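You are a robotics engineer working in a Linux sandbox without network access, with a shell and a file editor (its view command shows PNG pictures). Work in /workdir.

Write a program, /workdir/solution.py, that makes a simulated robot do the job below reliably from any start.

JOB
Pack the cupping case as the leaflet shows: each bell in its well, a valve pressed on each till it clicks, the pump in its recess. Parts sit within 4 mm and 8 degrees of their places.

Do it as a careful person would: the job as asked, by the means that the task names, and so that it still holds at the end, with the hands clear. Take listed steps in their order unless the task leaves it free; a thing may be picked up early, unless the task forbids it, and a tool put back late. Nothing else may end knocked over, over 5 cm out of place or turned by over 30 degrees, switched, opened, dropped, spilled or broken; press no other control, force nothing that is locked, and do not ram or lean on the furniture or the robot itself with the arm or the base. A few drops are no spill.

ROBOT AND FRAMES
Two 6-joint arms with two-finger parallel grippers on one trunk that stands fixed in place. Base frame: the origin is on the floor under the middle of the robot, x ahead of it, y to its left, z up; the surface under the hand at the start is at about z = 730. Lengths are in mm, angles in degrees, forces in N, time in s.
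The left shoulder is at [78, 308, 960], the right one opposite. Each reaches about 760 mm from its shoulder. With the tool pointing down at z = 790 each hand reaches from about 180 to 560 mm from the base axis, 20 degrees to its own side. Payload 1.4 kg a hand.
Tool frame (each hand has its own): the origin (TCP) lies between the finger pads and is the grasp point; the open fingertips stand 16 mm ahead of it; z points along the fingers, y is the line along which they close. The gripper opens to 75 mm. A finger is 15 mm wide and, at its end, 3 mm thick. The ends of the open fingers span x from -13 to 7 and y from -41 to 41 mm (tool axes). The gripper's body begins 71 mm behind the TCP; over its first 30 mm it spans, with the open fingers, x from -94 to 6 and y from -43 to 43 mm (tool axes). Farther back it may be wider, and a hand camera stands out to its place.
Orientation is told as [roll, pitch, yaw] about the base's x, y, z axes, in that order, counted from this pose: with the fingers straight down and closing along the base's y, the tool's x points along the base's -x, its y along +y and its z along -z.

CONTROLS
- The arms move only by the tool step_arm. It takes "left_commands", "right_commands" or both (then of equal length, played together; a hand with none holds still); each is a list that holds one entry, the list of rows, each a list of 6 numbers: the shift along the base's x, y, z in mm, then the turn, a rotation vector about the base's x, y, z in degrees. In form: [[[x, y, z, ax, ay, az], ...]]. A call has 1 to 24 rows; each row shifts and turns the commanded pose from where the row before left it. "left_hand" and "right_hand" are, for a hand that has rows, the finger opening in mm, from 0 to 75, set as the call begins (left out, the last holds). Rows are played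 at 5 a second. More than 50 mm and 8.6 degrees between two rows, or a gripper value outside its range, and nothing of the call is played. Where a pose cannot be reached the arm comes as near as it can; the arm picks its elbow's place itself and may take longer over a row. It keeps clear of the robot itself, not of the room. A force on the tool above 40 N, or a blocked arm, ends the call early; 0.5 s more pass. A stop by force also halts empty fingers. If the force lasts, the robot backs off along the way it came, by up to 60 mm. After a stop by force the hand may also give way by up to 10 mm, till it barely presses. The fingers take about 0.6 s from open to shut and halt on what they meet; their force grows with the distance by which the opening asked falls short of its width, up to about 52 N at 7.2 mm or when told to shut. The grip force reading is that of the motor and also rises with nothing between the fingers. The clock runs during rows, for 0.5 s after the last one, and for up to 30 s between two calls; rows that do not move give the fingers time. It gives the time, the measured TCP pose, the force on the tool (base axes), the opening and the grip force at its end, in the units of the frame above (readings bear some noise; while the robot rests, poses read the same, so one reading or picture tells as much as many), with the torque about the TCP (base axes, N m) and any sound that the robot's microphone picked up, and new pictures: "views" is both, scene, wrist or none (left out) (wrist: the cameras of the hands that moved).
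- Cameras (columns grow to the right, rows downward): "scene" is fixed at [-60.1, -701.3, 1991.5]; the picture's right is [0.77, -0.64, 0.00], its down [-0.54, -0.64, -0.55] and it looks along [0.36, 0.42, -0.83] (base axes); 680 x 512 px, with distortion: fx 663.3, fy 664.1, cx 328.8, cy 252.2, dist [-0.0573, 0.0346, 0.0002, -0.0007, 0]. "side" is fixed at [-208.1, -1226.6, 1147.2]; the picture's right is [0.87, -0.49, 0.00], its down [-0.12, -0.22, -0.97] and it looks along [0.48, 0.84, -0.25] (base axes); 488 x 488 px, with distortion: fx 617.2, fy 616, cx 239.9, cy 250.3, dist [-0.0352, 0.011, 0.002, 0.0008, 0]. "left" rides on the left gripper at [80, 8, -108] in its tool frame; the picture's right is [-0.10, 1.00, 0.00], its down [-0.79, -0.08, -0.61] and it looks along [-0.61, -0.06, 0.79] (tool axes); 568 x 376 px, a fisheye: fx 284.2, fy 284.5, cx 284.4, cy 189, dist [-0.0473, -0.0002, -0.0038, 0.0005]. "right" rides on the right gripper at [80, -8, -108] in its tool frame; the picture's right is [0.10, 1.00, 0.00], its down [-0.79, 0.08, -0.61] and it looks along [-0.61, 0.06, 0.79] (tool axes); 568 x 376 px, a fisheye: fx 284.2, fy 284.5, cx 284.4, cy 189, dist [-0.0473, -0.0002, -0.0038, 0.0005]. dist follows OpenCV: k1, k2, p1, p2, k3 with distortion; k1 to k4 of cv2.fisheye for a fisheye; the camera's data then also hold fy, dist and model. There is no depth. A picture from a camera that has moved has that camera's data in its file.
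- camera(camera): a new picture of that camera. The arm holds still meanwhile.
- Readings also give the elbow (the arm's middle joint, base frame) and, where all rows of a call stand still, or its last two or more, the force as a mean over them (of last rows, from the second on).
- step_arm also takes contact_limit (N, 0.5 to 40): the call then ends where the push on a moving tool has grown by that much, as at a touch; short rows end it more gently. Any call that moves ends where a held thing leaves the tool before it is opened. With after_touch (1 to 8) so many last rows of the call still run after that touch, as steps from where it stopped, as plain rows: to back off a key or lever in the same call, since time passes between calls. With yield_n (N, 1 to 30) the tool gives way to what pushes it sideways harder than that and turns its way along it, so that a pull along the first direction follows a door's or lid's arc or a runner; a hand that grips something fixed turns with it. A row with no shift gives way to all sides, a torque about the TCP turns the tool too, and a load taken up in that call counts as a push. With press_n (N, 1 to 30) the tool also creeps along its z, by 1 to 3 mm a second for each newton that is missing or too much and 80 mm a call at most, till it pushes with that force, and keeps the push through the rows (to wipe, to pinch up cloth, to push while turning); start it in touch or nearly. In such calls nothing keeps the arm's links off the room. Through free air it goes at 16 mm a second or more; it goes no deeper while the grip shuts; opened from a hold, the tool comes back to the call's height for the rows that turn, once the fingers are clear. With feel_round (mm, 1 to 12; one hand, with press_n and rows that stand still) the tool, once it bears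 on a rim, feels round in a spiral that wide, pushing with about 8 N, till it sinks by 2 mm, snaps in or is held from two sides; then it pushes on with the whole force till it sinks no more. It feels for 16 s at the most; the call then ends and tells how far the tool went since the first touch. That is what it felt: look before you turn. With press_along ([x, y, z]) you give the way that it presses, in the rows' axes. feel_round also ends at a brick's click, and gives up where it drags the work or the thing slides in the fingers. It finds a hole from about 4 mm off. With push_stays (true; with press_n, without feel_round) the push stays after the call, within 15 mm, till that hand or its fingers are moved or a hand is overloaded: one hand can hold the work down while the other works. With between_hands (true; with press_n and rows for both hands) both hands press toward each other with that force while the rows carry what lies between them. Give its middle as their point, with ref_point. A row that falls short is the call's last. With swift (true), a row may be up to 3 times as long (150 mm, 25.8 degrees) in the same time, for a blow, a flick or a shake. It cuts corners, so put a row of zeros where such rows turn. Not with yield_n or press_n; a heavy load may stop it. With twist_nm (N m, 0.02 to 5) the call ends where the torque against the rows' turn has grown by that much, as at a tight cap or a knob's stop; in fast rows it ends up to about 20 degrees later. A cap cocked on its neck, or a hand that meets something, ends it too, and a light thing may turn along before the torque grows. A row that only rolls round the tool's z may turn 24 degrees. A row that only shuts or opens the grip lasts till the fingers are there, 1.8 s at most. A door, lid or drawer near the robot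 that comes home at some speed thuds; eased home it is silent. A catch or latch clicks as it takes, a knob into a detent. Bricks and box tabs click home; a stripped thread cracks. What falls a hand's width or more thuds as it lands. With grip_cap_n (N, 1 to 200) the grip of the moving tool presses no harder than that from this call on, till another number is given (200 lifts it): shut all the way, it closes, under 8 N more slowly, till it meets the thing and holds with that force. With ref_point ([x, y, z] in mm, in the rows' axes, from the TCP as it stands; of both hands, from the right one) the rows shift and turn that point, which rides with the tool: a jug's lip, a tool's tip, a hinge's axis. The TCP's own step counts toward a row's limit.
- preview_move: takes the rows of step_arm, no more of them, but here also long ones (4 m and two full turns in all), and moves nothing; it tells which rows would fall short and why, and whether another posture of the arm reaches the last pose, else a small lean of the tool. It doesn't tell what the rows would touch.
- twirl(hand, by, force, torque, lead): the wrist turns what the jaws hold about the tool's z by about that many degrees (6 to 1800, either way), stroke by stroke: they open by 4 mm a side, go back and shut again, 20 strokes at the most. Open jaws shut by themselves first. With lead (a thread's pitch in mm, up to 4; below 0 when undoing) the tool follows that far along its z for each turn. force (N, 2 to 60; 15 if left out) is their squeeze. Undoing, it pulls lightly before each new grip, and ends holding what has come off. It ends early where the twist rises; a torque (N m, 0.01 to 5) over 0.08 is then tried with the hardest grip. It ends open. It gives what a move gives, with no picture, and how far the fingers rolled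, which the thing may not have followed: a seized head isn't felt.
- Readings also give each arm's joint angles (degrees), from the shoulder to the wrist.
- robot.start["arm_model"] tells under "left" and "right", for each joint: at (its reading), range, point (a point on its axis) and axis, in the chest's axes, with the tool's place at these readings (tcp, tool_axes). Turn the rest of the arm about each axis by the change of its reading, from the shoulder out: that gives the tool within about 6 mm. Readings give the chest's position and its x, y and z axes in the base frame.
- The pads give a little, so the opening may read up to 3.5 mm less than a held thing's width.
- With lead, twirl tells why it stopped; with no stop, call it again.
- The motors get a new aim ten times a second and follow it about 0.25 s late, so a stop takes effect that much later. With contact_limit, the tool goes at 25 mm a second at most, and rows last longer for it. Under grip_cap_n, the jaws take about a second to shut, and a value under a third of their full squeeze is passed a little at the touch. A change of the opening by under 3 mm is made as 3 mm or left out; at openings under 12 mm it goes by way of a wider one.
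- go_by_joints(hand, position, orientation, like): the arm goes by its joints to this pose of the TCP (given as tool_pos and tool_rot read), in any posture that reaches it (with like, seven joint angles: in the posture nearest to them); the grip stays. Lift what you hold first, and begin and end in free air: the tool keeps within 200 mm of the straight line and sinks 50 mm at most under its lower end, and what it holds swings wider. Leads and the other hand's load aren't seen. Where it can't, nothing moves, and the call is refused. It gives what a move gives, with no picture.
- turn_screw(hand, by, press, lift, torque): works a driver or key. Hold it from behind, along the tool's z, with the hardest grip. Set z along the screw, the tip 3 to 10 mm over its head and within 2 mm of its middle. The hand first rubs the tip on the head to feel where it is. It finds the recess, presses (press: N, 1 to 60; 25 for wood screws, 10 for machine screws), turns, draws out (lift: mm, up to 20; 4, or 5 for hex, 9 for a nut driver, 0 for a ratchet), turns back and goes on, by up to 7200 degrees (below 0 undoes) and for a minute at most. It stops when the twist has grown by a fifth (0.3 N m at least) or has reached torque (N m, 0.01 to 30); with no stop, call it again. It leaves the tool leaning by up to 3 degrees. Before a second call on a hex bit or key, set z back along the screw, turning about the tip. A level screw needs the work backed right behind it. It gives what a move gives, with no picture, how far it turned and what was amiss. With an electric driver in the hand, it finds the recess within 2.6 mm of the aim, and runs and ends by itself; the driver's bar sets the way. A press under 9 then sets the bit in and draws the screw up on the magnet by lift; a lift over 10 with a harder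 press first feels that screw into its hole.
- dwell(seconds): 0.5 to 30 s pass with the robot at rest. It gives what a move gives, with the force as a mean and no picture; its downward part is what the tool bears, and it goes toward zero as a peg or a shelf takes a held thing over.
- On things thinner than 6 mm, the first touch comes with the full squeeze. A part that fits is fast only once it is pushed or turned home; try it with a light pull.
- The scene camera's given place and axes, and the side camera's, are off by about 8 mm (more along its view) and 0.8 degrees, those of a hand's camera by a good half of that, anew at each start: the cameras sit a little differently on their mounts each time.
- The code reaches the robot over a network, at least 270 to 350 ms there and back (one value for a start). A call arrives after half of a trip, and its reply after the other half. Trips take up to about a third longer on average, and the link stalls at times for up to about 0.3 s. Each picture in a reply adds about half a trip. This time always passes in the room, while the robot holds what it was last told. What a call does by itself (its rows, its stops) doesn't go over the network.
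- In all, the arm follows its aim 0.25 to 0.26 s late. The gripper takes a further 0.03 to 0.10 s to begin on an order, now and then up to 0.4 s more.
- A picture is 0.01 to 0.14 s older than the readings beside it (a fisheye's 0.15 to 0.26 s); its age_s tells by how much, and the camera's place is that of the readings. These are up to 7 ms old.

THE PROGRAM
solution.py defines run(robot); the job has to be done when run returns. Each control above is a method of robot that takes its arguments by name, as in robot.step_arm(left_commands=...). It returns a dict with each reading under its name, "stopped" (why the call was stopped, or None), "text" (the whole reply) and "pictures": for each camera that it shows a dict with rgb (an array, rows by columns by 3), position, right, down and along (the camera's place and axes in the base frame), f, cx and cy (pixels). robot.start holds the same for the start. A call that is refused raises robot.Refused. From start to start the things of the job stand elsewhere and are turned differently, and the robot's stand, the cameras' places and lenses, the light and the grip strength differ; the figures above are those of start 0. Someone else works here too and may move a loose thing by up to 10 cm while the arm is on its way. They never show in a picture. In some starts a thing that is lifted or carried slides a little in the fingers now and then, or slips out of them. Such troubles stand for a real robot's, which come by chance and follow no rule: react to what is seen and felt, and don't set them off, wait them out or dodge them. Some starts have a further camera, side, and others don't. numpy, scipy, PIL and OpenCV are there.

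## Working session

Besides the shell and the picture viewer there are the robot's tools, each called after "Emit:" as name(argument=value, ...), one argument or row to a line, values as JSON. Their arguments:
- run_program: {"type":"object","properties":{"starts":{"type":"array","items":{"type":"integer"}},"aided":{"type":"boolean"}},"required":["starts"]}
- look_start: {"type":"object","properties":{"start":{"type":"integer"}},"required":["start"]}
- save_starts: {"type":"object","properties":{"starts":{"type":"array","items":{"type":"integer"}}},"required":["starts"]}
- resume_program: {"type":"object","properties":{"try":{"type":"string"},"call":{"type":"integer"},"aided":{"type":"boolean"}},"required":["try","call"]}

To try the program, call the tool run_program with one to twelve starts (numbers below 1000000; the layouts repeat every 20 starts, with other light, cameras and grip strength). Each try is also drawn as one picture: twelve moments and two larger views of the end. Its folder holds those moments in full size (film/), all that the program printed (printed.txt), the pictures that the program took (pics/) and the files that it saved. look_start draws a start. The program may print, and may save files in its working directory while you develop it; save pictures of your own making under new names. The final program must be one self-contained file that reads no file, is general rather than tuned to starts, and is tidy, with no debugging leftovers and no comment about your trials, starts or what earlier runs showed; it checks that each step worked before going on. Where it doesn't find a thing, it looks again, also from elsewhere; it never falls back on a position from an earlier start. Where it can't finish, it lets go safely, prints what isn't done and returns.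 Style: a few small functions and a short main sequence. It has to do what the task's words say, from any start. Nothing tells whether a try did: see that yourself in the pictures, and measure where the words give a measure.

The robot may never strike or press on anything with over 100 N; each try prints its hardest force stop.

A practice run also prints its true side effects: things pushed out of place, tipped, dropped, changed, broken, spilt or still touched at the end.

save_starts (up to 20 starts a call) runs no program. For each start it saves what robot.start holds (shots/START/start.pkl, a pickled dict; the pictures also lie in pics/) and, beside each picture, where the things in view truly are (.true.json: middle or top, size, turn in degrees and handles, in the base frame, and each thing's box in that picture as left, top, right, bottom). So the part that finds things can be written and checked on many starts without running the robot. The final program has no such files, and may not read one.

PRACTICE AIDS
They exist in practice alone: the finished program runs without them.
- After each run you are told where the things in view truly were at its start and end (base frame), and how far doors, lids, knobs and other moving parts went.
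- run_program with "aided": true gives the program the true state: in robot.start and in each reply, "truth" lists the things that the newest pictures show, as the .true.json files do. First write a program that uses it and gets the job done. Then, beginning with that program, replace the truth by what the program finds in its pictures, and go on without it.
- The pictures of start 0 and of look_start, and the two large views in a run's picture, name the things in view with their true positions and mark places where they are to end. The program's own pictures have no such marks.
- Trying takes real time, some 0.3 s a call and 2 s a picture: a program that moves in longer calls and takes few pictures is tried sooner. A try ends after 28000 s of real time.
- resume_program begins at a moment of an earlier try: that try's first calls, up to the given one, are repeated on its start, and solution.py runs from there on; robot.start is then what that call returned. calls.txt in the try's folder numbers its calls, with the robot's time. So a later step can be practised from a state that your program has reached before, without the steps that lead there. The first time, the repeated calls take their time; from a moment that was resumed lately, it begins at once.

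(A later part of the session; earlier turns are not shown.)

View /workdir/v/a.png

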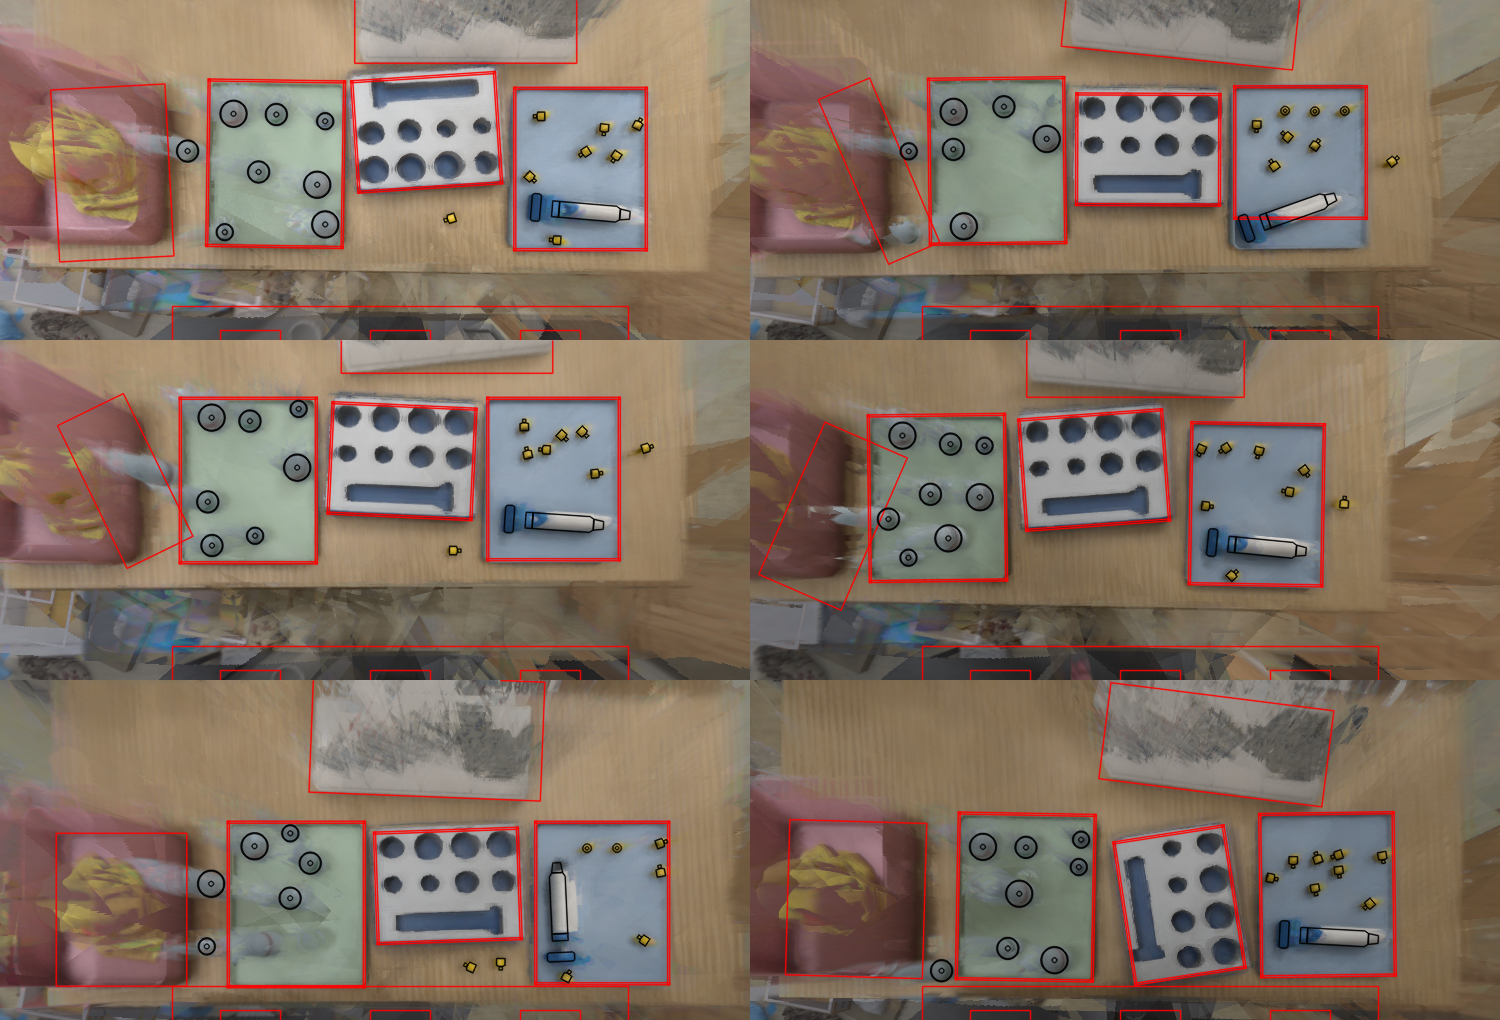

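```bash
cd /workdir; ls; cat build.sh; cat src/p1.py src/p2.py
```

```text
__pycache__
an1.pkl
an1.py
an2.py
an3.py
an4.py
an5.py
an6.pkl
an6.py
an7.py
build.sh
dev.py
kin.py
main.py
mount.pkl
off.py
pics
plot.py
runs
s1.py
s10.py
s2.py
s3.py
s4.py
s5.py
s6.py
s7.py
s8.py
s9.py
sheet.py
shots
solution.py
src
start0
t1.py
t2.py
v
vis.py
cat src/p[0-9].py > main.py
"""Pack the cupping case: the bells by size, then a valve on each bell, then the pump.

The hand cameras first measure each arm's errors against the case and map the table. Every part is
then looked at again just before it is gripped, in the fingers, and after it has been put down.
Lengths are in mm, angles in degrees, forces in N; poses are 4 x 4 matrices in the base frame.
"""
from collections import namedtuple
from copy import copy
from dataclasses import dataclass
from functools import cached_property

import cv2
import numpy as np
from numpy.linalg import inv, norm
from scipy.ndimage import gaussian_filter, gaussian_filter1d, map_coordinates, maximum_filter
from scipy.optimize import least_squares
from scipy.spatial import ConvexHull
from scipy.spatial.transform import Rotation

X, Y, Z = np.eye(3)
TABLE, TRAY, FOAM = 730., 734., 754.  # heights of the table, a tray's floor and the case's foam


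# ---------------------------------------------------------------- poses

def turn(axis, angle=1.):
    """Rotation matrices for the rotation vectors axis * angle."""
    v = np.asarray(axis, float) * np.asarray(angle, float)[..., None]
    return Rotation.from_rotvec(v.reshape(-1, 3), degrees=True).as_matrix().reshape(v.shape + (3,))


def pose(R=np.eye(3), p=(0, 0, 0)):
    T = np.zeros(np.broadcast_shapes(np.shape(R)[:-2], np.shape(p)[:-1]) + (4, 4))
    T[..., :3, :3], T[..., :3, 3], T[..., 3, 3] = R, p, 1
    return T


def apply(T, points):
    return np.asarray(points, float) @ np.swapaxes(T[..., :3, :3], -1, -2) + T[..., None, :3, 3]


def moved(T, step):
    """T shifted by step[:3] and, if given, turned about its origin by step[3:], in base axes."""
    step = np.asarray(step, float)
    R = turn(step[..., 3:]) if step.shape[-1] > 3 else np.eye(3)
    return pose(R @ T[..., :3, :3], T[..., :3, 3] + step[..., :3])


def between(A, B):
    """The step that moves A to B."""
    R = B[..., :3, :3] @ np.swapaxes(A[..., :3, :3], -1, -2)
    w = Rotation.from_matrix(R.reshape(-1, 3, 3)).as_rotvec(degrees=True).reshape(R.shape[:-1])
    return np.concatenate([B[..., :3, 3] - A[..., :3, 3], w], -1)


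def unit(v):
    return v / (norm(v, axis=-1, keepdims=True) + 1e-12)


def grid(*ranges):
    """All combinations of the ranges, one array for each."""
    return [g.ravel() for g in np.meshgrid(*ranges, indexing='ij')]


def ring(radius, z, n=32):
    return turn(Z, np.arange(n) * 360 / n) @ [radius, 0, z]


def along(corners, spacing):
    """Evenly spaced points on a polyline, and its direction at each."""
    corners = np.asarray(corners, float)
    legs = np.diff(corners, axis=0)
    ends = np.cumsum(norm(legs, axis=1))
    count = max(1, round(ends[-1] / spacing))
    at = (np.arange(count) + .5) * ends[-1] / count
    leg = np.searchsorted(ends, at)
    return corners[leg + 1] - unit(legs[leg]) * (ends[leg] - at)[:, None], unit(legs[leg])


# ---------------------------------------------------------------- the arm's geometry

DOWN = np.diag([-1., 1., -1.])  # the tool's axes with the fingers straight down
LINKS = np.array([[0, 0, 0], [20, 0, 0], [0, 0, 264], [245, 0, 60], [0, 0, -74], [0, 0, 0],
                  [-44, 0, -166.3]])
JOINT_AXES = np.array([Z, Y, Y, Y, X, Z, 0 * Z])
JOINT_LOW = np.array([-100, -60, -57, -178, -80, -118])
JOINT_HIGH = np.array([100, 118, 85, -2, 80, 118])
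# Likely size of an arm's errors, link by link: shift, turn, then the joint's sag and play.
ERROR_SIZE = np.array([[1.5, 1.5, 1.5, .4, .4, 1, 0, .2], [.7, .5, .7, .15, 3, .15, .15, .05],
                       [.7, .5, .7, .15, 3, .15, .3, .05], [.7, .5, .7, .15, 3, .15, .4, .07],
                       [.5, .5, .7, 2, .15, .15, .4, .07], [.5, .5, .5, .15, .15, 2, 0, .05],
                       [1, .5, 1, .15, .15, .1, 0, 0]])
NO_ERRORS = np.zeros_like(ERROR_SIZE)


def forward(base, q, errors=NO_ERRORS, play=np.zeros(6)):
    """The tool's pose at joint angles q; play is the way each joint turned last."""
    q = np.array(q, float)
    lean = np.radians(np.cumsum(q[..., 1:4], -1))
    q[..., 1:4] += errors[1:4, 6] * np.stack(
        [7 * np.sin(lean[..., 0]), 5 * np.cos(lean[..., 1]), -2 * np.sin(lean[..., 2])], -1)
    q += errors[:6, 7] * play
    T = pose(p=base)
    for k, link in enumerate(LINKS):
        R = turn(JOINT_AXES[k], q[..., k]) if k < 6 else DOWN
        T = T @ pose(turn(errors[k, 3:6]) @ R, link + errors[k, :3])
    return T


def inverse(base, T):
    """Joint angles for the tool poses T; the elbow is straight where they are too far."""
    M = T[..., :3, :3] @ DOWN
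    wrist = T[..., :3, 3] - M @ LINKS[6] - base
    heading = np.arctan2(wrist[..., 1], wrist[..., 0])
    M = turn(Z, -np.degrees(heading)) @ M
    pitch = np.arctan2(M[..., 0, 2], M[..., 2, 2])
    out = norm(wrist[..., :2], axis=-1) - LINKS[1, 0] - LINKS[4, 2] * np.sin(pitch)
    up = wrist[..., 2] - LINKS[4, 2] * np.cos(pitch)
    upper, fore = norm(LINKS[2:4], axis=1)
    bend = np.arccos(np.clip((out**2 + up**2 - upper**2 - fore**2) / (2 * upper * fore), -1, 1))
    shoulder = np.arctan2(out, up) - np.arctan2(fore * np.sin(bend), upper + fore * np.cos(bend))
    elbow = bend - np.arctan2(LINKS[3, 0], LINKS[3, 2])
    return np.degrees(np.stack([heading, shoulder, elbow, pitch - shoulder - elbow,
                                -np.arcsin(np.clip(M[..., 1, 2], -1, 1)),
                                np.arctan2(M[..., 1, 0], M[..., 1, 1])], -1))


def aim(p, heading=0., lean=0., roll=0.):
    """Tool pose at p whose fingers lean from straight down toward the heading."""
    return pose(turn(Z, heading) @ turn(-Y, lean) @ turn(X, roll) @ DOWN, p)


# Silhouette of a finger as the hand camera sees it; y counts from the pad's face.
FINGER = np.array([[-50, 2, -34], [-8.2, -.25, 13.6], [4.3, .45, 16.6], [5, 2.7, 15.4],
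                   [4.7, 7.6, -11], [4.9, 24.9, -53]])


def both_fingers(points, width):
    side = np.asarray(points, float) + [0, width / 2, 0]
    return side, side[::-1] * [1, -1, 1]


# ---------------------------------------------------------------- pictures

# Hues under white light, as the logarithms of red / green and blue / green.
PALETTE = {'wood': (.16, -.24), 'green': (-.09, -.14), 'sky': (-.1, .12), 'white': (.02, -.02),
           'glass': (-.06, .02), 'yellow': (.15, -.9), 'pink': (.28, 0), 'navy': (-.22, .25),
           'azure': (-.5, .38)}


class View:
    """A hand camera's picture with the arm's state when it was taken."""

    def __init__(self, arm, picture):
        self.arm, self.picture = arm, picture
        self.q, self.play, self.width = arm.q, arm.play, arm.width
        self.settle()

    def settle(self):
        """Work out the camera's pose from what is now known of the arm."""
        self.tool = forward(self.arm.base, self.q, self.arm.errors, self.play)
        self.pose = self.tool @ self.arm.mount
        for cached in 'clear', 'maps', 'hues':
            self.__dict__.pop(cached, None)

    def project(self, points):
        camera = self.picture
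        p = (points - self.pose[:3, 3]) @ self.pose[:3, :3]
        r = np.hypot(p[..., 0], p[..., 1]) + 1e-9
        angle = np.arctan2(r, p[..., 2])
        bent = angle * np.polyval([*camera['dist'][::-1], 1], np.minimum(angle, 1.3)**2) / r
        return p[..., :2] * bent[..., None] * [camera['f'], camera['fy']] + [camera['cx'], camera['cy']]

    @cached_property
    def clear(self):
        """The pixels that show the room, not the gripper or the lens's rim."""
        camera = self.picture
        rows, columns = np.indices(camera['rgb'].shape[:2])
        hidden = np.uint8(np.hypot(columns - camera['cx'], rows - camera['cy']) > .99 * camera['f'])
        root = [[5, 26, -58], [5, 26, -130], [5, -self.width / 2, -130], [5, -self.width / 2, -56],
                [-70, 2, -56]]
        for finger in both_fingers(np.vstack([FINGER, root, FINGER[:1]]), self.width):
            outline = self.project(apply(self.tool, along(finger, 2)[0]))
            cv2.fillPoly(hidden, [np.int32(outline.round())], 1)
        return cv2.dilate(hidden, np.ones((3, 3))) == 0

    @cached_property
    def maps(self):
        """Brightness and white-balanced hues; not a number where the room is hidden."""
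        rgb = np.where(self.clear[..., None], self.picture['rgb'] / self.arm.white, np.nan)
        r, g, b = np.moveaxis(np.float32(rgb), 2, 0)
        return {'light': (r + g + b) / 450, 'blue': (b - (r + g) / 2) / 50, 'yellow': (.4 * g - b) / 100}

    @cached_property
    def hues(self):
        """The place in the palette of each pixel's hue, counted from 1; 0 where the room is hidden."""
        logs = np.log(cv2.GaussianBlur(self.picture['rgb'], (3, 3), 0) / self.arm.white + 12)
        hues = np.float32(logs[..., [0, 2]] - logs[..., [1]])
        return (1 + np.argmin([((hues - hue)**2).sum(2) for hue in np.float32([*PALETTE.values()])], 0)) * self.clear

    def without(self, parts):
        """This view with the parts blotted out."""
        hidden = np.zeros(self.clear.shape, np.uint8)
        for part in parts:
            for piece in part.kind.pieces:
                pixels = self.project(apply(part.pose, piece.corners))
                if np.ptp(pixels, axis=0).max() < len(hidden):
                    cv2.fillConvexPoly(hidden, cv2.convexHull(np.int32(pixels.round())), 1)
        view = copy(self)
        view.maps = {name: np.where(hidden, np.nan, image) for name, image in self.maps.items()}
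        return view


def hues_at(views, points):
    """For each view, the hue in which it shows each point; 0 if it has no good sight of it."""
    return np.array([map_coordinates(view.hues, np.moveaxis(view.project(points), -1, 0)[::-1], order=0)
                     * (norm(points - view.pose[:3, 3], axis=-1) < 480) for view in views])


def votes(hues, *names):
    """The share of the views that show each point in one of the named hues."""
    return np.isin(hues, [1 + list(PALETTE).index(name) for name in names]).sum(0) / ((hues > 0).sum(0) + .3)


def sample(image, pixels):
    return map_coordinates(image, [pixels[..., 1], pixels[..., 0]], order=1, cval=np.nan)


# A stretch of a thing's outline: points and their directions, in the thing's frame. Left of it,
# as the camera sees it, the named map is higher (sign 1) or lower (-1); sign 0 is a dark line.
Edge = namedtuple('Edge', 'points directions map sign')
EDGE_SHIFT = {'light': .23, 'blue': 0, 'yellow': -.4}  # blur moves an edge toward its dark side, in pixels


def trace(view, T, edge, reach):
    """Search the picture across an edge.

    Returns the points whose edge was found, their pixels' normals and offsets, and how many
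    points were in sight.
    """
    points = apply(T, edge.points)
    pixels = view.project(points)
    tangent = unit(view.project(apply(T, edge.points + .3 * edge.directions)) - pixels)
    normals = tangent[:, ::-1] * [1, -1]
    steps = np.arange(-reach - 2, reach + 2.1, .5)
    profile = sample(view.maps[edge.map], pixels[:, None] + normals[:, None] * steps[:, None])
    slope = gaussian_filter1d(profile, 1.5, order=1, truncate=2.5)
    slope = 2 * edge.sign * slope if edge.sign else 6 * np.gradient(slope, axis=1)
    in_sight = np.isfinite(slope[:, len(steps) // 2])
    slope = np.nan_to_num(slope)
    best = 3 + (slope * (1 - .5 * (steps / (reach + 2))**2))[:, 3:-3].argmax(1)
    rows = np.arange(len(best))
    best += slope[rows[:, None], best[:, None] + [-1, 0, 1]].argmax(1) - 1
    before, peak, after = slope[rows[:, None], best[:, None] + [-1, 0, 1]].T
    found = in_sight & (peak > .05) & (peak >= np.maximum(before, after)) & (before * after > 0)
    offsets = steps[best] + .25 * (before - after) / np.minimum(before - 2 * peak + after, -1e-9)
    offsets += edge.sign * EDGE_SHIFT[edge.map]
    return points[found], normals[found], offsets[found], in_sight.sum()


Fit = namedtuple('Fit', 'pose spread matched share score')


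def fit(views, edges, T, sigma, reaches=(6, 4, 2.5, 2)):
    """Refine a thing's pose until edges(eye) lies on the edges in the pictures.

    sigma is how far the pose may be off, for the six parts of a step, or their covariance.
    """
    prior = inv(np.diag(np.square(sigma)) if np.ndim(sigma) == 1 else sigma)
    start, nudges = T, .01 * np.eye(6)
    for reach in reaches:
        slopes, offsets, in_sight = [np.zeros((0, 6))], [np.zeros(0)], 0
        for view in views:
            for edge in edges((inv(T) @ view.pose)[:3, 3]):
                points, normals, found, count = trace(view, T, edge, reach)
                shifts = view.project(apply(moved(T, nudges) @ inv(T), points)) - view.project(points)
                slopes.append(100 * (shifts * normals).sum(2).T)
                offsets.append(found)
                in_sight += count
        slopes, offsets, step = np.vstack(slopes), np.concatenate(offsets), np.zeros(6)
        for scale in np.geomspace(reach, max(.5, reach / 5), 6):
            weights = 2 / (1 + ((offsets - slopes @ step) / scale)**2)**1.5
            spread = inv(slopes.T * weights @ slopes + prior)
            step = spread @ (slopes.T * weights @ offsets + prior @ between(T, start))
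        T = moved(T, step)
    matched = int((abs(offsets - slopes @ step) < .9).sum())
    return Fit(T, spread, matched, matched / max(in_sight, 1), 3 * matched - in_sight)


# ---------------------------------------------------------------- the case

WELLS = [(size, np.array([x, y, 0.])) for size, x, y in [
    ('large', -35, 72), ('large', 35, 72), ('large', 105, 72), ('medium', -105, 72),
    ('medium', 35, 2), ('medium', 105, 2), ('small', -105, 2), ('small', -35, 2)]]
RADII = {'large': 27, 'medium': 22, 'small': 17}  # of the bells' lips
RECESS = np.array([[x, y - 72, 0] for x, y in [
    (-102.1, -17.5), (76.1, -17.5), (76.1, -29.5), (100.5, -29.5), (100.5, 29.5), (76.1, 29.5),
    (76.1, 17.5), (-102.1, 17.5), (-102.1, -17.5)]])
CASE_SIZE = np.array([290, 225])


def case_edges(eye=None):
    """The rims of the wells and of the recess, all darker inside."""
    rims = [(centre + ring(RADII[size] + 1.15, 0), np.cross(Z, ring(1, 0))) for size, centre in WELLS]
    return [Edge(*map(np.vstack, zip(*rims, along(RECESS, 6))), 'light', -1)]


def fit_case(view, T, rough=False):
    """The case's pose as this picture shows it, or None."""
    sigma = [15, 15, 15, 3, 3, 4] if rough else [4, 4, 2, .5, .5, 1]
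    found = fit([view], case_edges, T, sigma, (14, 11, 8, 6, 4, 2.5, 2) if rough else (6, 4, 2.5, 2))
    return found if found.matched > 70 and found.share > .75 else None


def search_case(view):
    """Look for the case all over a picture, by its rims as they would look from above."""
    cell, half = 4, 40
    xs, ys = np.arange(80, 800, cell), np.arange(-500, 500, cell)
    ground = np.stack(np.meshgrid(xs, ys, [FOAM], indexing='ij'), -1)[:, :, 0]
    slopes = np.nan_to_num(np.dstack(np.gradient(sample(view.maps['light'], view.project(ground)))))
    slopes = cv2.GaussianBlur(np.float32(slopes / (norm(slopes, axis=2)[..., None] + .1)), (0, 0), 1)
    rims, guesses = case_edges()[0], []
    for heading in range(0, 360, 4):
        R = turn(Z, heading)
        template = np.zeros((2 * half + 1, 2 * half + 1, 2), np.float32)
        i, j = np.int32(np.round(rims.points @ R.T / cell))[:, :2].T + half
        np.add.at(template, (i, j), (np.cross(rims.directions, Z) @ R.T)[:, :2])
        _, score, _, (j, i) = cv2.minMaxLoc(cv2.matchTemplate(slopes, template, cv2.TM_CCORR))
        guesses.append((score, pose(R, ground[i + half, j + half])))
    fits = [fit_case(view, T, rough=True) for _, T in sorted(guesses, key=lambda g: -g[0])[:6]]
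    return max(filter(None, fits), key=lambda found: found.matched, default=None)


# ---------------------------------------------------------------- calibration

def find_mount(arm, views):
    """Find where the camera sits on the hand from the open fingers' silhouettes."""
    brightest = np.max([view.picture['rgb'] for view in views], 0)
    view = View(arm, dict(views[-1].picture, rgb=brightest))
    view.maps = {'light': np.minimum(brightest.mean(2), 130) / 150}
    edges = [Edge(*along(finger, 3), 'light', 1) for finger in both_fingers(FINGER, arm.width)]
    to_camera = [Edge(apply(inv(arm.mount), edge.points), edge.directions @ arm.mount[:3, :3],
                      *edge[2:]) for edge in edges]
    found = fit([view], lambda eye: to_camera, view.pose, [4, 4, 4, .3, .3, .3],
                (24, 20, 16, 10, 6, 4, 2.5, 2))
    if found.share < .6:
        raise Unfinished(f'the {arm.side} camera does not show its fingers')
    arm.mount = inv(view.tool) @ view.pose @ inv(found.pose) @ view.pose


def calibrate(arms, sightings):
    """Fit the arms' errors so that all sightings agree on one level case; returns its pose."""
    first = sightings[0][1].pose
    first = pose(turn(Z, np.degrees(np.arctan2(first[1, 0], first[0, 0]))), [*first[:2, 3], FOAM])
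    noise = np.diag([.5, .5, .5, .1, .1, .1])**2
    groups = [[np.array(column) for column in zip(*[
        (view.q, view.play, inv(view.tool) @ found.pose, inv(np.linalg.cholesky(found.spread + noise)))
        for view, found in sightings if view.arm is arm])] for arm in arms]

    def unpack(x):
        return moved(first, [x[0], x[1], 0, 0, 0, x[2]]), x[3:].reshape(-1, *ERROR_SIZE.shape) * ERROR_SIZE

    def misfit(x):
        case, errors = unpack(x)
        gaps = [weights @ between(case, forward(arm.base, q, error, play) @ seen)[..., None]
                for arm, error, (q, play, seen, weights) in zip(arms, errors, groups)]
        return np.concatenate([x[3:], *[gap.ravel() for gap in gaps]])

    x = least_squares(misfit, np.zeros(3 + len(arms) * ERROR_SIZE.size), loss='soft_l1', f_scale=3,
                      diff_step=1e-4, ftol=1e-3).x
    case, errors = unpack(x)
    for arm, error in zip(arms, errors):
        arm.errors = error
    return case


class Unfinished(Exception):
    """The job cannot go on."""
```

```bash
cd /workdir; cat src/p3.py src/p4.py src/p5.py
```

```text
# ---------------------------------------------------------------- the parts' shapes

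class Piece:
    """A convex piece of a part; the named map is higher (sign 1) or lower (-1) on it than beside it."""

    def __init__(self, corners, map, sign):
        hull = ConvexHull(corners)
        self.corners, self.faces = corners[hull.vertices], np.unique(hull.equations.round(5), axis=0)
        self.looks = map, sign

    def outline(self, eye, spacing):
        ahead = unit(-eye)
        right = unit(np.cross(ahead, [.31, .17, .05]))
        rays = self.corners - eye
        order = ConvexHull(rays @ np.c_[np.cross(ahead, right), right] / (rays @ ahead)[:, None]).vertices
        return along(self.corners[np.r_[order, order[0]]], spacing)

    def pierced(self, points, eye):
        """Whether the line of sight through each point meets the piece at all, and before the point."""
        rates = (eye - points) @ self.faces[:, :3].T + 1e-9
        crossings = -(points @ self.faces[:, :3].T + self.faces[:, 3] + .1) / rates
        enters = np.where(rates < 0, crossings, -np.inf).max(1)
        leaves = np.where(rates > 0, crossings, np.inf).min(1)
        return enters < leaves, np.maximum(enters, 0) < leaves


def lathe(*profile):
    """Points on a body of revolution about z, from (radius, height) pairs."""
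    return np.vstack([ring(radius, z) for radius, z in profile])


def silhouette(pieces, eye, spacing):
    """The edges of the pieces that the eye can see."""
    edges = []
    for piece in pieces:
        points, directions = piece.outline(eye, spacing)
        shown = np.ones(len(points), bool)
        for other in pieces:
            if other is not piece:
                overlaps, hides = other.pierced(points, eye)
                shown &= ~(overlaps if other.looks == piece.looks else hides)
        edges.append(Edge(points[shown], directions[shown], *piece.looks))
    return edges


def band(radius, z, eye):
    """The part of a dark line round a cylinder that faces the eye."""
    outward = ring(1, 0, int(4 * radius))
    points = outward * radius + z * Z
    facing = (unit(eye - points) * outward).sum(1) > .25
    return Edge(points[facing], np.cross(Z, outward[facing]), 'light', 0)


# A box with rounded edges: half its size without the rounding, and the rounding's radius.
Block = namedtuple('Block', 'pose half radius')


def rod(low, high, radius):
    return Block(pose(p=Z * (low + high) / 2), Z * (high - low) / 2, radius)


def grips(height, depth, headings, leans):
    """Tool poses whose fingertips reach depth beyond the point of a part's axis at that height."""
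    return aim(height * Z, *grid(headings, leans)) @ pose(p=[1, 0, depth - 16.5])


def lying(headings):
    return turn(Z, headings) @ turn(Y, 90)


UPRIGHT = np.eye(3)[None]
SPINS = pose(turn(Z, np.arange(0, 360, 10)))
ALL_LEANS = np.arange(-135, 136, 7.5)


@dataclass(eq=False)
class Kind:
    """What is known of a kind of part, in its own frame, whose z is the part's axis."""
    name: str
    count: int
    pieces: list  # its looks
    marks: dict  # hues, and the heights on its axis that show them; it is sought by the first
    blocks: list  # its bulk
    middle: float
    grips: np.ndarray
    widths: np.ndarray
    spins: np.ndarray  # turns that leave it the same
    slack: float  # the tilt from which it falls into a resting pose by itself
    spacing: float
    bands: tuple = ()

    @cached_property
    def corners(self):
        return np.vstack([piece.corners for piece in self.pieces])

    def edges(self, eye):
        return silhouette(self.pieces, eye, self.spacing) + [band(*line, eye) for line in self.bands]


def bell(size, count):
    lip = RADII[size]
    wall = lip - 1.5
    dome = [(wall * np.cos(a), 34.5 + 20.5 * np.sin(a)) for a in np.radians([0, 13, 26, 39, 52, 65, 78])]
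    return Kind(
        f'{size} bell', count,
        [Piece(lathe((lip - 1, 0), (lip, .6), (lip, 2.2), (lip - 1, 2.8)), 'blue', 1),
         Piece(lathe((wall, 2.8), *dome), 'blue', 1), Piece(lathe((4.7, 54.5), (4.7, 63.8)), 'blue', -1)],
        {'glass': [38]}, [rod(0, 57 - lip, lip - .5), rod(50, 60, 5)], middle=30,
        grips=grips(32, 6, 0, ALL_LEANS), widths=np.full(len(ALL_LEANS), 2 * wall), spins=SPINS, slack=16,
        spacing=2, bands=[(wall + .2, 13)])


def valve():
    across = grips(8.5, 4, 0, ALL_LEANS)
    endwise = pose(turn(X, [90, -90]), 11.5 * Z) @ grips(0, 5, 0, 0)
    return Kind(
        'valve', 8,
        [Piece(lathe((8.5, 0), (8.5, 14), (2.2, 16)), 'yellow', 1),
         Piece(lathe((2.2, 16), (3.25, 19.5), (3.25, 22.7)), 'yellow', 1)],
        {'yellow': [9]}, [rod(4, 9, 9.5), rod(15, 20, 3.5)], middle=9,
        grips=np.concatenate([across, endwise]), widths=np.r_[[17.] * len(across), 23, 23], spins=SPINS,
        slack=23, spacing=1.2)


def pump():
    handle = Block(pose(p=89.4 * Z), np.array([11.6, 22.9, 4.6]), 4.4)
    octants, rounding = np.transpose(grid(*[[-1, 1]] * 3)), unit(np.transpose(grid(*[[-1, 0, 1]] * 3)))
    box = apply(handle.pose, (octants[:, None] * handle.half + rounding * handle.radius).reshape(-1, 3))
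    rolls, leans = np.arange(-24, 25, 8), np.arange(-15, 31, 7.5)
    both = np.concatenate([grips(5, 3, rolls, 90 + leans), grips(5, 3, 180 + rolls, leans - 90)])
    return Kind(
        'pump', 1,
        [Piece(lathe((7.8, -99), (10.9, -79.3)), 'light', -1),
         Piece(lathe((10.9, -79.3), (15.8, -71.3), (15.8, 42.9)), 'light', 1),
         Piece(lathe((15.8, 42.9), (15.8, 56.8)), 'blue', 1), Piece(box, 'blue', 1)],
        {'azure': [89, 50], 'white': np.arange(-70, 40, 15)}, [rod(-85, 80, 16), handle], middle=0,
        grips=both, widths=np.full(len(both), 32.), spins=SPINS[:1], slack=0, spacing=3)


BELLS = {'large': bell('large', 3), 'medium': bell('medium', 3), 'small': bell('small', 2)}
VALVE, PUMP = valve(), pump()


@dataclass(eq=False)
class Part:
    kind: Kind
    pose: np.ndarray
    packed: bool = False

    @property
    def middle(self):
        return self.pose[:3, 3] + self.kind.middle * self.pose[:3, 2]

    @property
    def lowest(self):
        return apply(self.pose, self.kind.corners)[:, 2].min()


# ---------------------------------------------------------------- moving an arm

class Arm:
    """One arm, moved by the true pose of its tool."""

    def __init__(self, robot, side):
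        self.robot, self.side = robot, side
        self.inward = -1 if side == 'left' else 1
        self.base = np.array([60., -300 * self.inward, 960])
        self.errors, self.white = NO_ERRORS, np.ones(3)
        self.q, self.play = np.zeros(6), np.zeros(6)
        self.note(robot.start)
        camera = robot.start['pictures'][side]
        axes = Rotation.from_matrix(np.transpose([camera[key] for key in ('right', 'down', 'along')]))
        self.mount = inv(self.tool) @ pose(axes.as_matrix(), camera['position'])

    def note(self, reply):
        angles = Rotation.from_euler('xyz', reply[f'{self.side}_tool_rot'], degrees=True)
        q = inverse(self.base, pose(angles.as_matrix() @ DOWN, reply[f'{self.side}_tool_pos']))
        self.q, self.play = q, np.clip(self.play + (q - self.q) / .2, -1, 1)
        self.width = reply[f'{self.side}_gripper_width']
        self.reply = reply

    @property
    def tool(self):
        return forward(self.base, self.q, self.errors, self.play)

    def joints(self, T, play=np.zeros(6)):
        """The joint readings at which the tool truly is at the poses T."""
        wanted = q = inverse(self.base, T)
        for _ in range(3):
            q = q + wanted - inverse(self.base, forward(self.base, q, self.errors, play))
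        return q

    def follow(self, path, opening=None, **options):
        """Go through a series of joint angles; False if the arm was stopped on the way."""
        poses = forward(self.base, np.vstack([self.q, path]))
        rows = between(poses[:-1], poses[1:]).tolist()
        for first in range(0, len(rows), 24):
            if opening is not None:
                options[f'{self.side}_hand'] = float(opening)
            self.note(self.robot.step_arm(**{f'{self.side}_commands': [rows[first:first + 24]]}, **options))
            if self.reply['stopped']:
                return False
        return True

    def line(self, T, pace=20, **options):
        """Move the tool straight to T, by about pace mm a row."""
        step = between(self.tool, T)
        count = int(max(norm(step[:3]) / pace, norm(step[3:]) / 5)) + 1
        poses = moved(self.tool, np.outer(np.arange(1, count + 1) / count, step))
        return self.follow(self.joints(poses, self.play), **options)

    def look(self):
        self.follow([self.q], views='wrist')
        return View(self, self.reply['pictures'][self.side])


# ---------------------------------------------------------------- the table and what is on it

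def gap(points, blocks):
    """The distance of each point from the nearest block."""
    nearest = np.full(points.shape[:-1], 99.)
    for block in blocks:
        reach = abs(block.pose[:3, :3]) @ block.half + block.radius + 25
        near = (abs(points - block.pose[:3, 3]) < reach).all(-1)
        beyond = abs((points[near] - block.pose[:3, 3]) @ block.pose[:3, :3]) - block.half
        distance = norm(np.maximum(beyond, 0), axis=-1) + np.minimum(beyond.max(-1), 0) - block.radius
        nearest[near] = np.minimum(nearest[near], distance)
    return nearest


def slab(T, size, top):
    """A block that stands on the table, with the place and heading of T."""
    return Block(pose(T[:3, :3], [*T[:2, 3], top - 100]), np.r_[np.divide(size, 2), 100], 0)


def rims(T, size, top):
    """The four thin walls round a tray."""
    return [slab(T @ pose(p=side * np.r_[np.subtract(size, 4) / 2, 0]), np.where(side[:2], 4, size), top)
            for side in (X, -X, Y, -Y)]


def plane(z, cell=3):
    """A grid of points over the table."""
    xs, ys = np.arange(140., 800, cell), np.arange(-750., 950, cell)
    return np.stack(np.meshgrid(xs, ys, [z], indexing='ij'), -1)[:, :, 0]


def rectangle(points, mask, what):
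    """The pose and the size of the rectangle round the mask's largest patch."""
    mask = cv2.morphologyEx(np.uint8(mask), cv2.MORPH_OPEN, np.ones((3, 3)))
    count, patches, stats, _ = cv2.connectedComponentsWithStats(mask)
    if count < 2:
        raise Unfinished(f'the {what} was not found')
    patch = points[patches == 1 + stats[1:, cv2.CC_STAT_AREA].argmax()]
    middle, size, heading = cv2.minAreaRect(np.float32(patch[:, :2]))
    return pose(turn(Z, heading), [*middle, TABLE]), np.add(size, 3)


RESTING = [5, 5, 1, .2, .2, 12]  # how far a part's guessed pose on a floor may be off
OWN_BODY = [Block(pose(p=[40, 0, 821]), np.array([122, 450, 36]), 6),
            *[Block(pose(p=[60, y, 900]), 90 * Z, 60) for y in (-300, 0, 300)]]


class Table:
    """The case, the trays, the things beside them and the parts."""

    def __init__(self, case, views):
        self.case, self.parts = case, []
        points = plane(TRAY + 6)
        hues = hues_at(views, points)
        beside = gap(points, [slab(case, CASE_SIZE + 8, FOAM)]) > 0
        self.trays = [rectangle(points, beside & (votes(hues, hue) > .5), 'tray') for hue in ('green', 'sky')]
        behind = beside & (points[..., 0] > case[0, 3] + 120) & (abs(points[..., 1] - case[1, 3]) < 300)
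        leaflet = rectangle(points, behind & (votes(hues, 'white') > .5), 'leaflet')
        points = plane(TABLE + 85)
        basin = rectangle(points, votes(hues_at(views, points), 'pink', 'yellow') > .8, 'basin')
        self.fixtures = OWN_BODY + [slab(*leaflet, TABLE + 300), slab(*basin, TABLE + 100)]

    @property
    def floors(self):
        return [slab(pose(p=1000 * X), (1700, 2000), TABLE), *[slab(*tray, TRAY) for tray in self.trays],
                slab(self.case, CASE_SIZE, FOAM)]

    def floor(self, place):
        """The height of what a thing would rest on there."""
        return max([TABLE] + [block.pose[2, 3] + block.half[2] for block in self.floors
                              if gap(np.r_[place[:2], TABLE - 1][None], [block]) < 0])

    def obstacles(self, but=()):
        walls = [wall for tray in self.trays for wall in rims(*tray, TRAY + 9)]
        return self.fixtures + walls + rims(self.case, CASE_SIZE, FOAM + 4) + [
            block._replace(pose=part.pose @ block.pose)
            for part in self.parts if part not in but for block in part.kind.blocks]

    def resting(self, kind, R, place, height=None):
        """The poses of a part on the floor whose axis, at that height, lies over the place."""
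        T = pose(R, place - R[..., 2] * (kind.middle if height is None else height))
        T[..., 2, 3] += self.floor(place) - apply(T, kind.corners)[..., 2].min(-1)
        return T

    def identify(self, kinds, views, place):
        """The part of one of these kinds that the views show at the place, or None."""
        views = sorted([view for view in views if hues_at([view], place + ring(12, 0, 4)).all()],
                       key=lambda view: norm(view.pose[:3, 3] - place))[:4]
        if not views:
            return None
        best = []
        for attitudes in UPRIGHT, lying(np.arange(0, 360, 4 if PUMP in kinds else 40)):
            for kind in kinds:
                guesses = self.resting(kind, attitudes, place, next(iter(kind.marks.values()))[0])
                if kind is PUMP:
                    match = sum(votes(hues_at(views, apply(guesses, np.outer(heights, Z))), hue).mean(1)
                                for hue, heights in kind.marks.items())
                    guesses = guesses[[match.argmax()]] if match.max() > 1 else []
                best += [(fit(views, kind.edges, T, RESTING, (8, 5, 3, 2)), kind) for T in guesses]
            found, kind = max(best, key=lambda pair: pair[0].score, default=(None, None))
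            if found and found.share > .7 and kind is not VALVE:
                break
        return Part(kind, found.pose) if found and found.share > .5 and found.matched > 30 else None

    def missing(self, kind):
        return kind.count - sum(part.kind is kind for part in self.parts)

    def search(self, views):
        """Add the parts that the views show and that are not yet known."""
        for kinds, height, radius in ([PUMP], 16, 10), ([VALVE], 9, 7), (BELLS.values(), 38, 16):
            hue, seeds = next(iter(next(iter(kinds)).marks)), []
            for floor in TRAY, FOAM:
                points = plane(floor + height)
                share = votes(hues_at(views, points), hue)
                peak = gaussian_filter(share, radius / 6) - gaussian_filter(share, radius / 1.5)
                found = (peak == maximum_filter(peak, radius)) & (peak > .15)
                seeds += [(strength, place) for strength, place in zip(peak[found], points[found])
                          if abs(self.floor(place) - floor) < 10]
            for _, place in sorted(seeds, key=lambda seed: -seed[0])[:24]:
                wanted = [kind for kind in kinds if self.missing(kind)]
                taken = self.fixtures + self.obstacles()[len(self.obstacles(self.parts)):]
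                if wanted and gap(place[None], taken) > 2:
                    self.parts += filter(None, [self.identify(wanted, views, place)])
```

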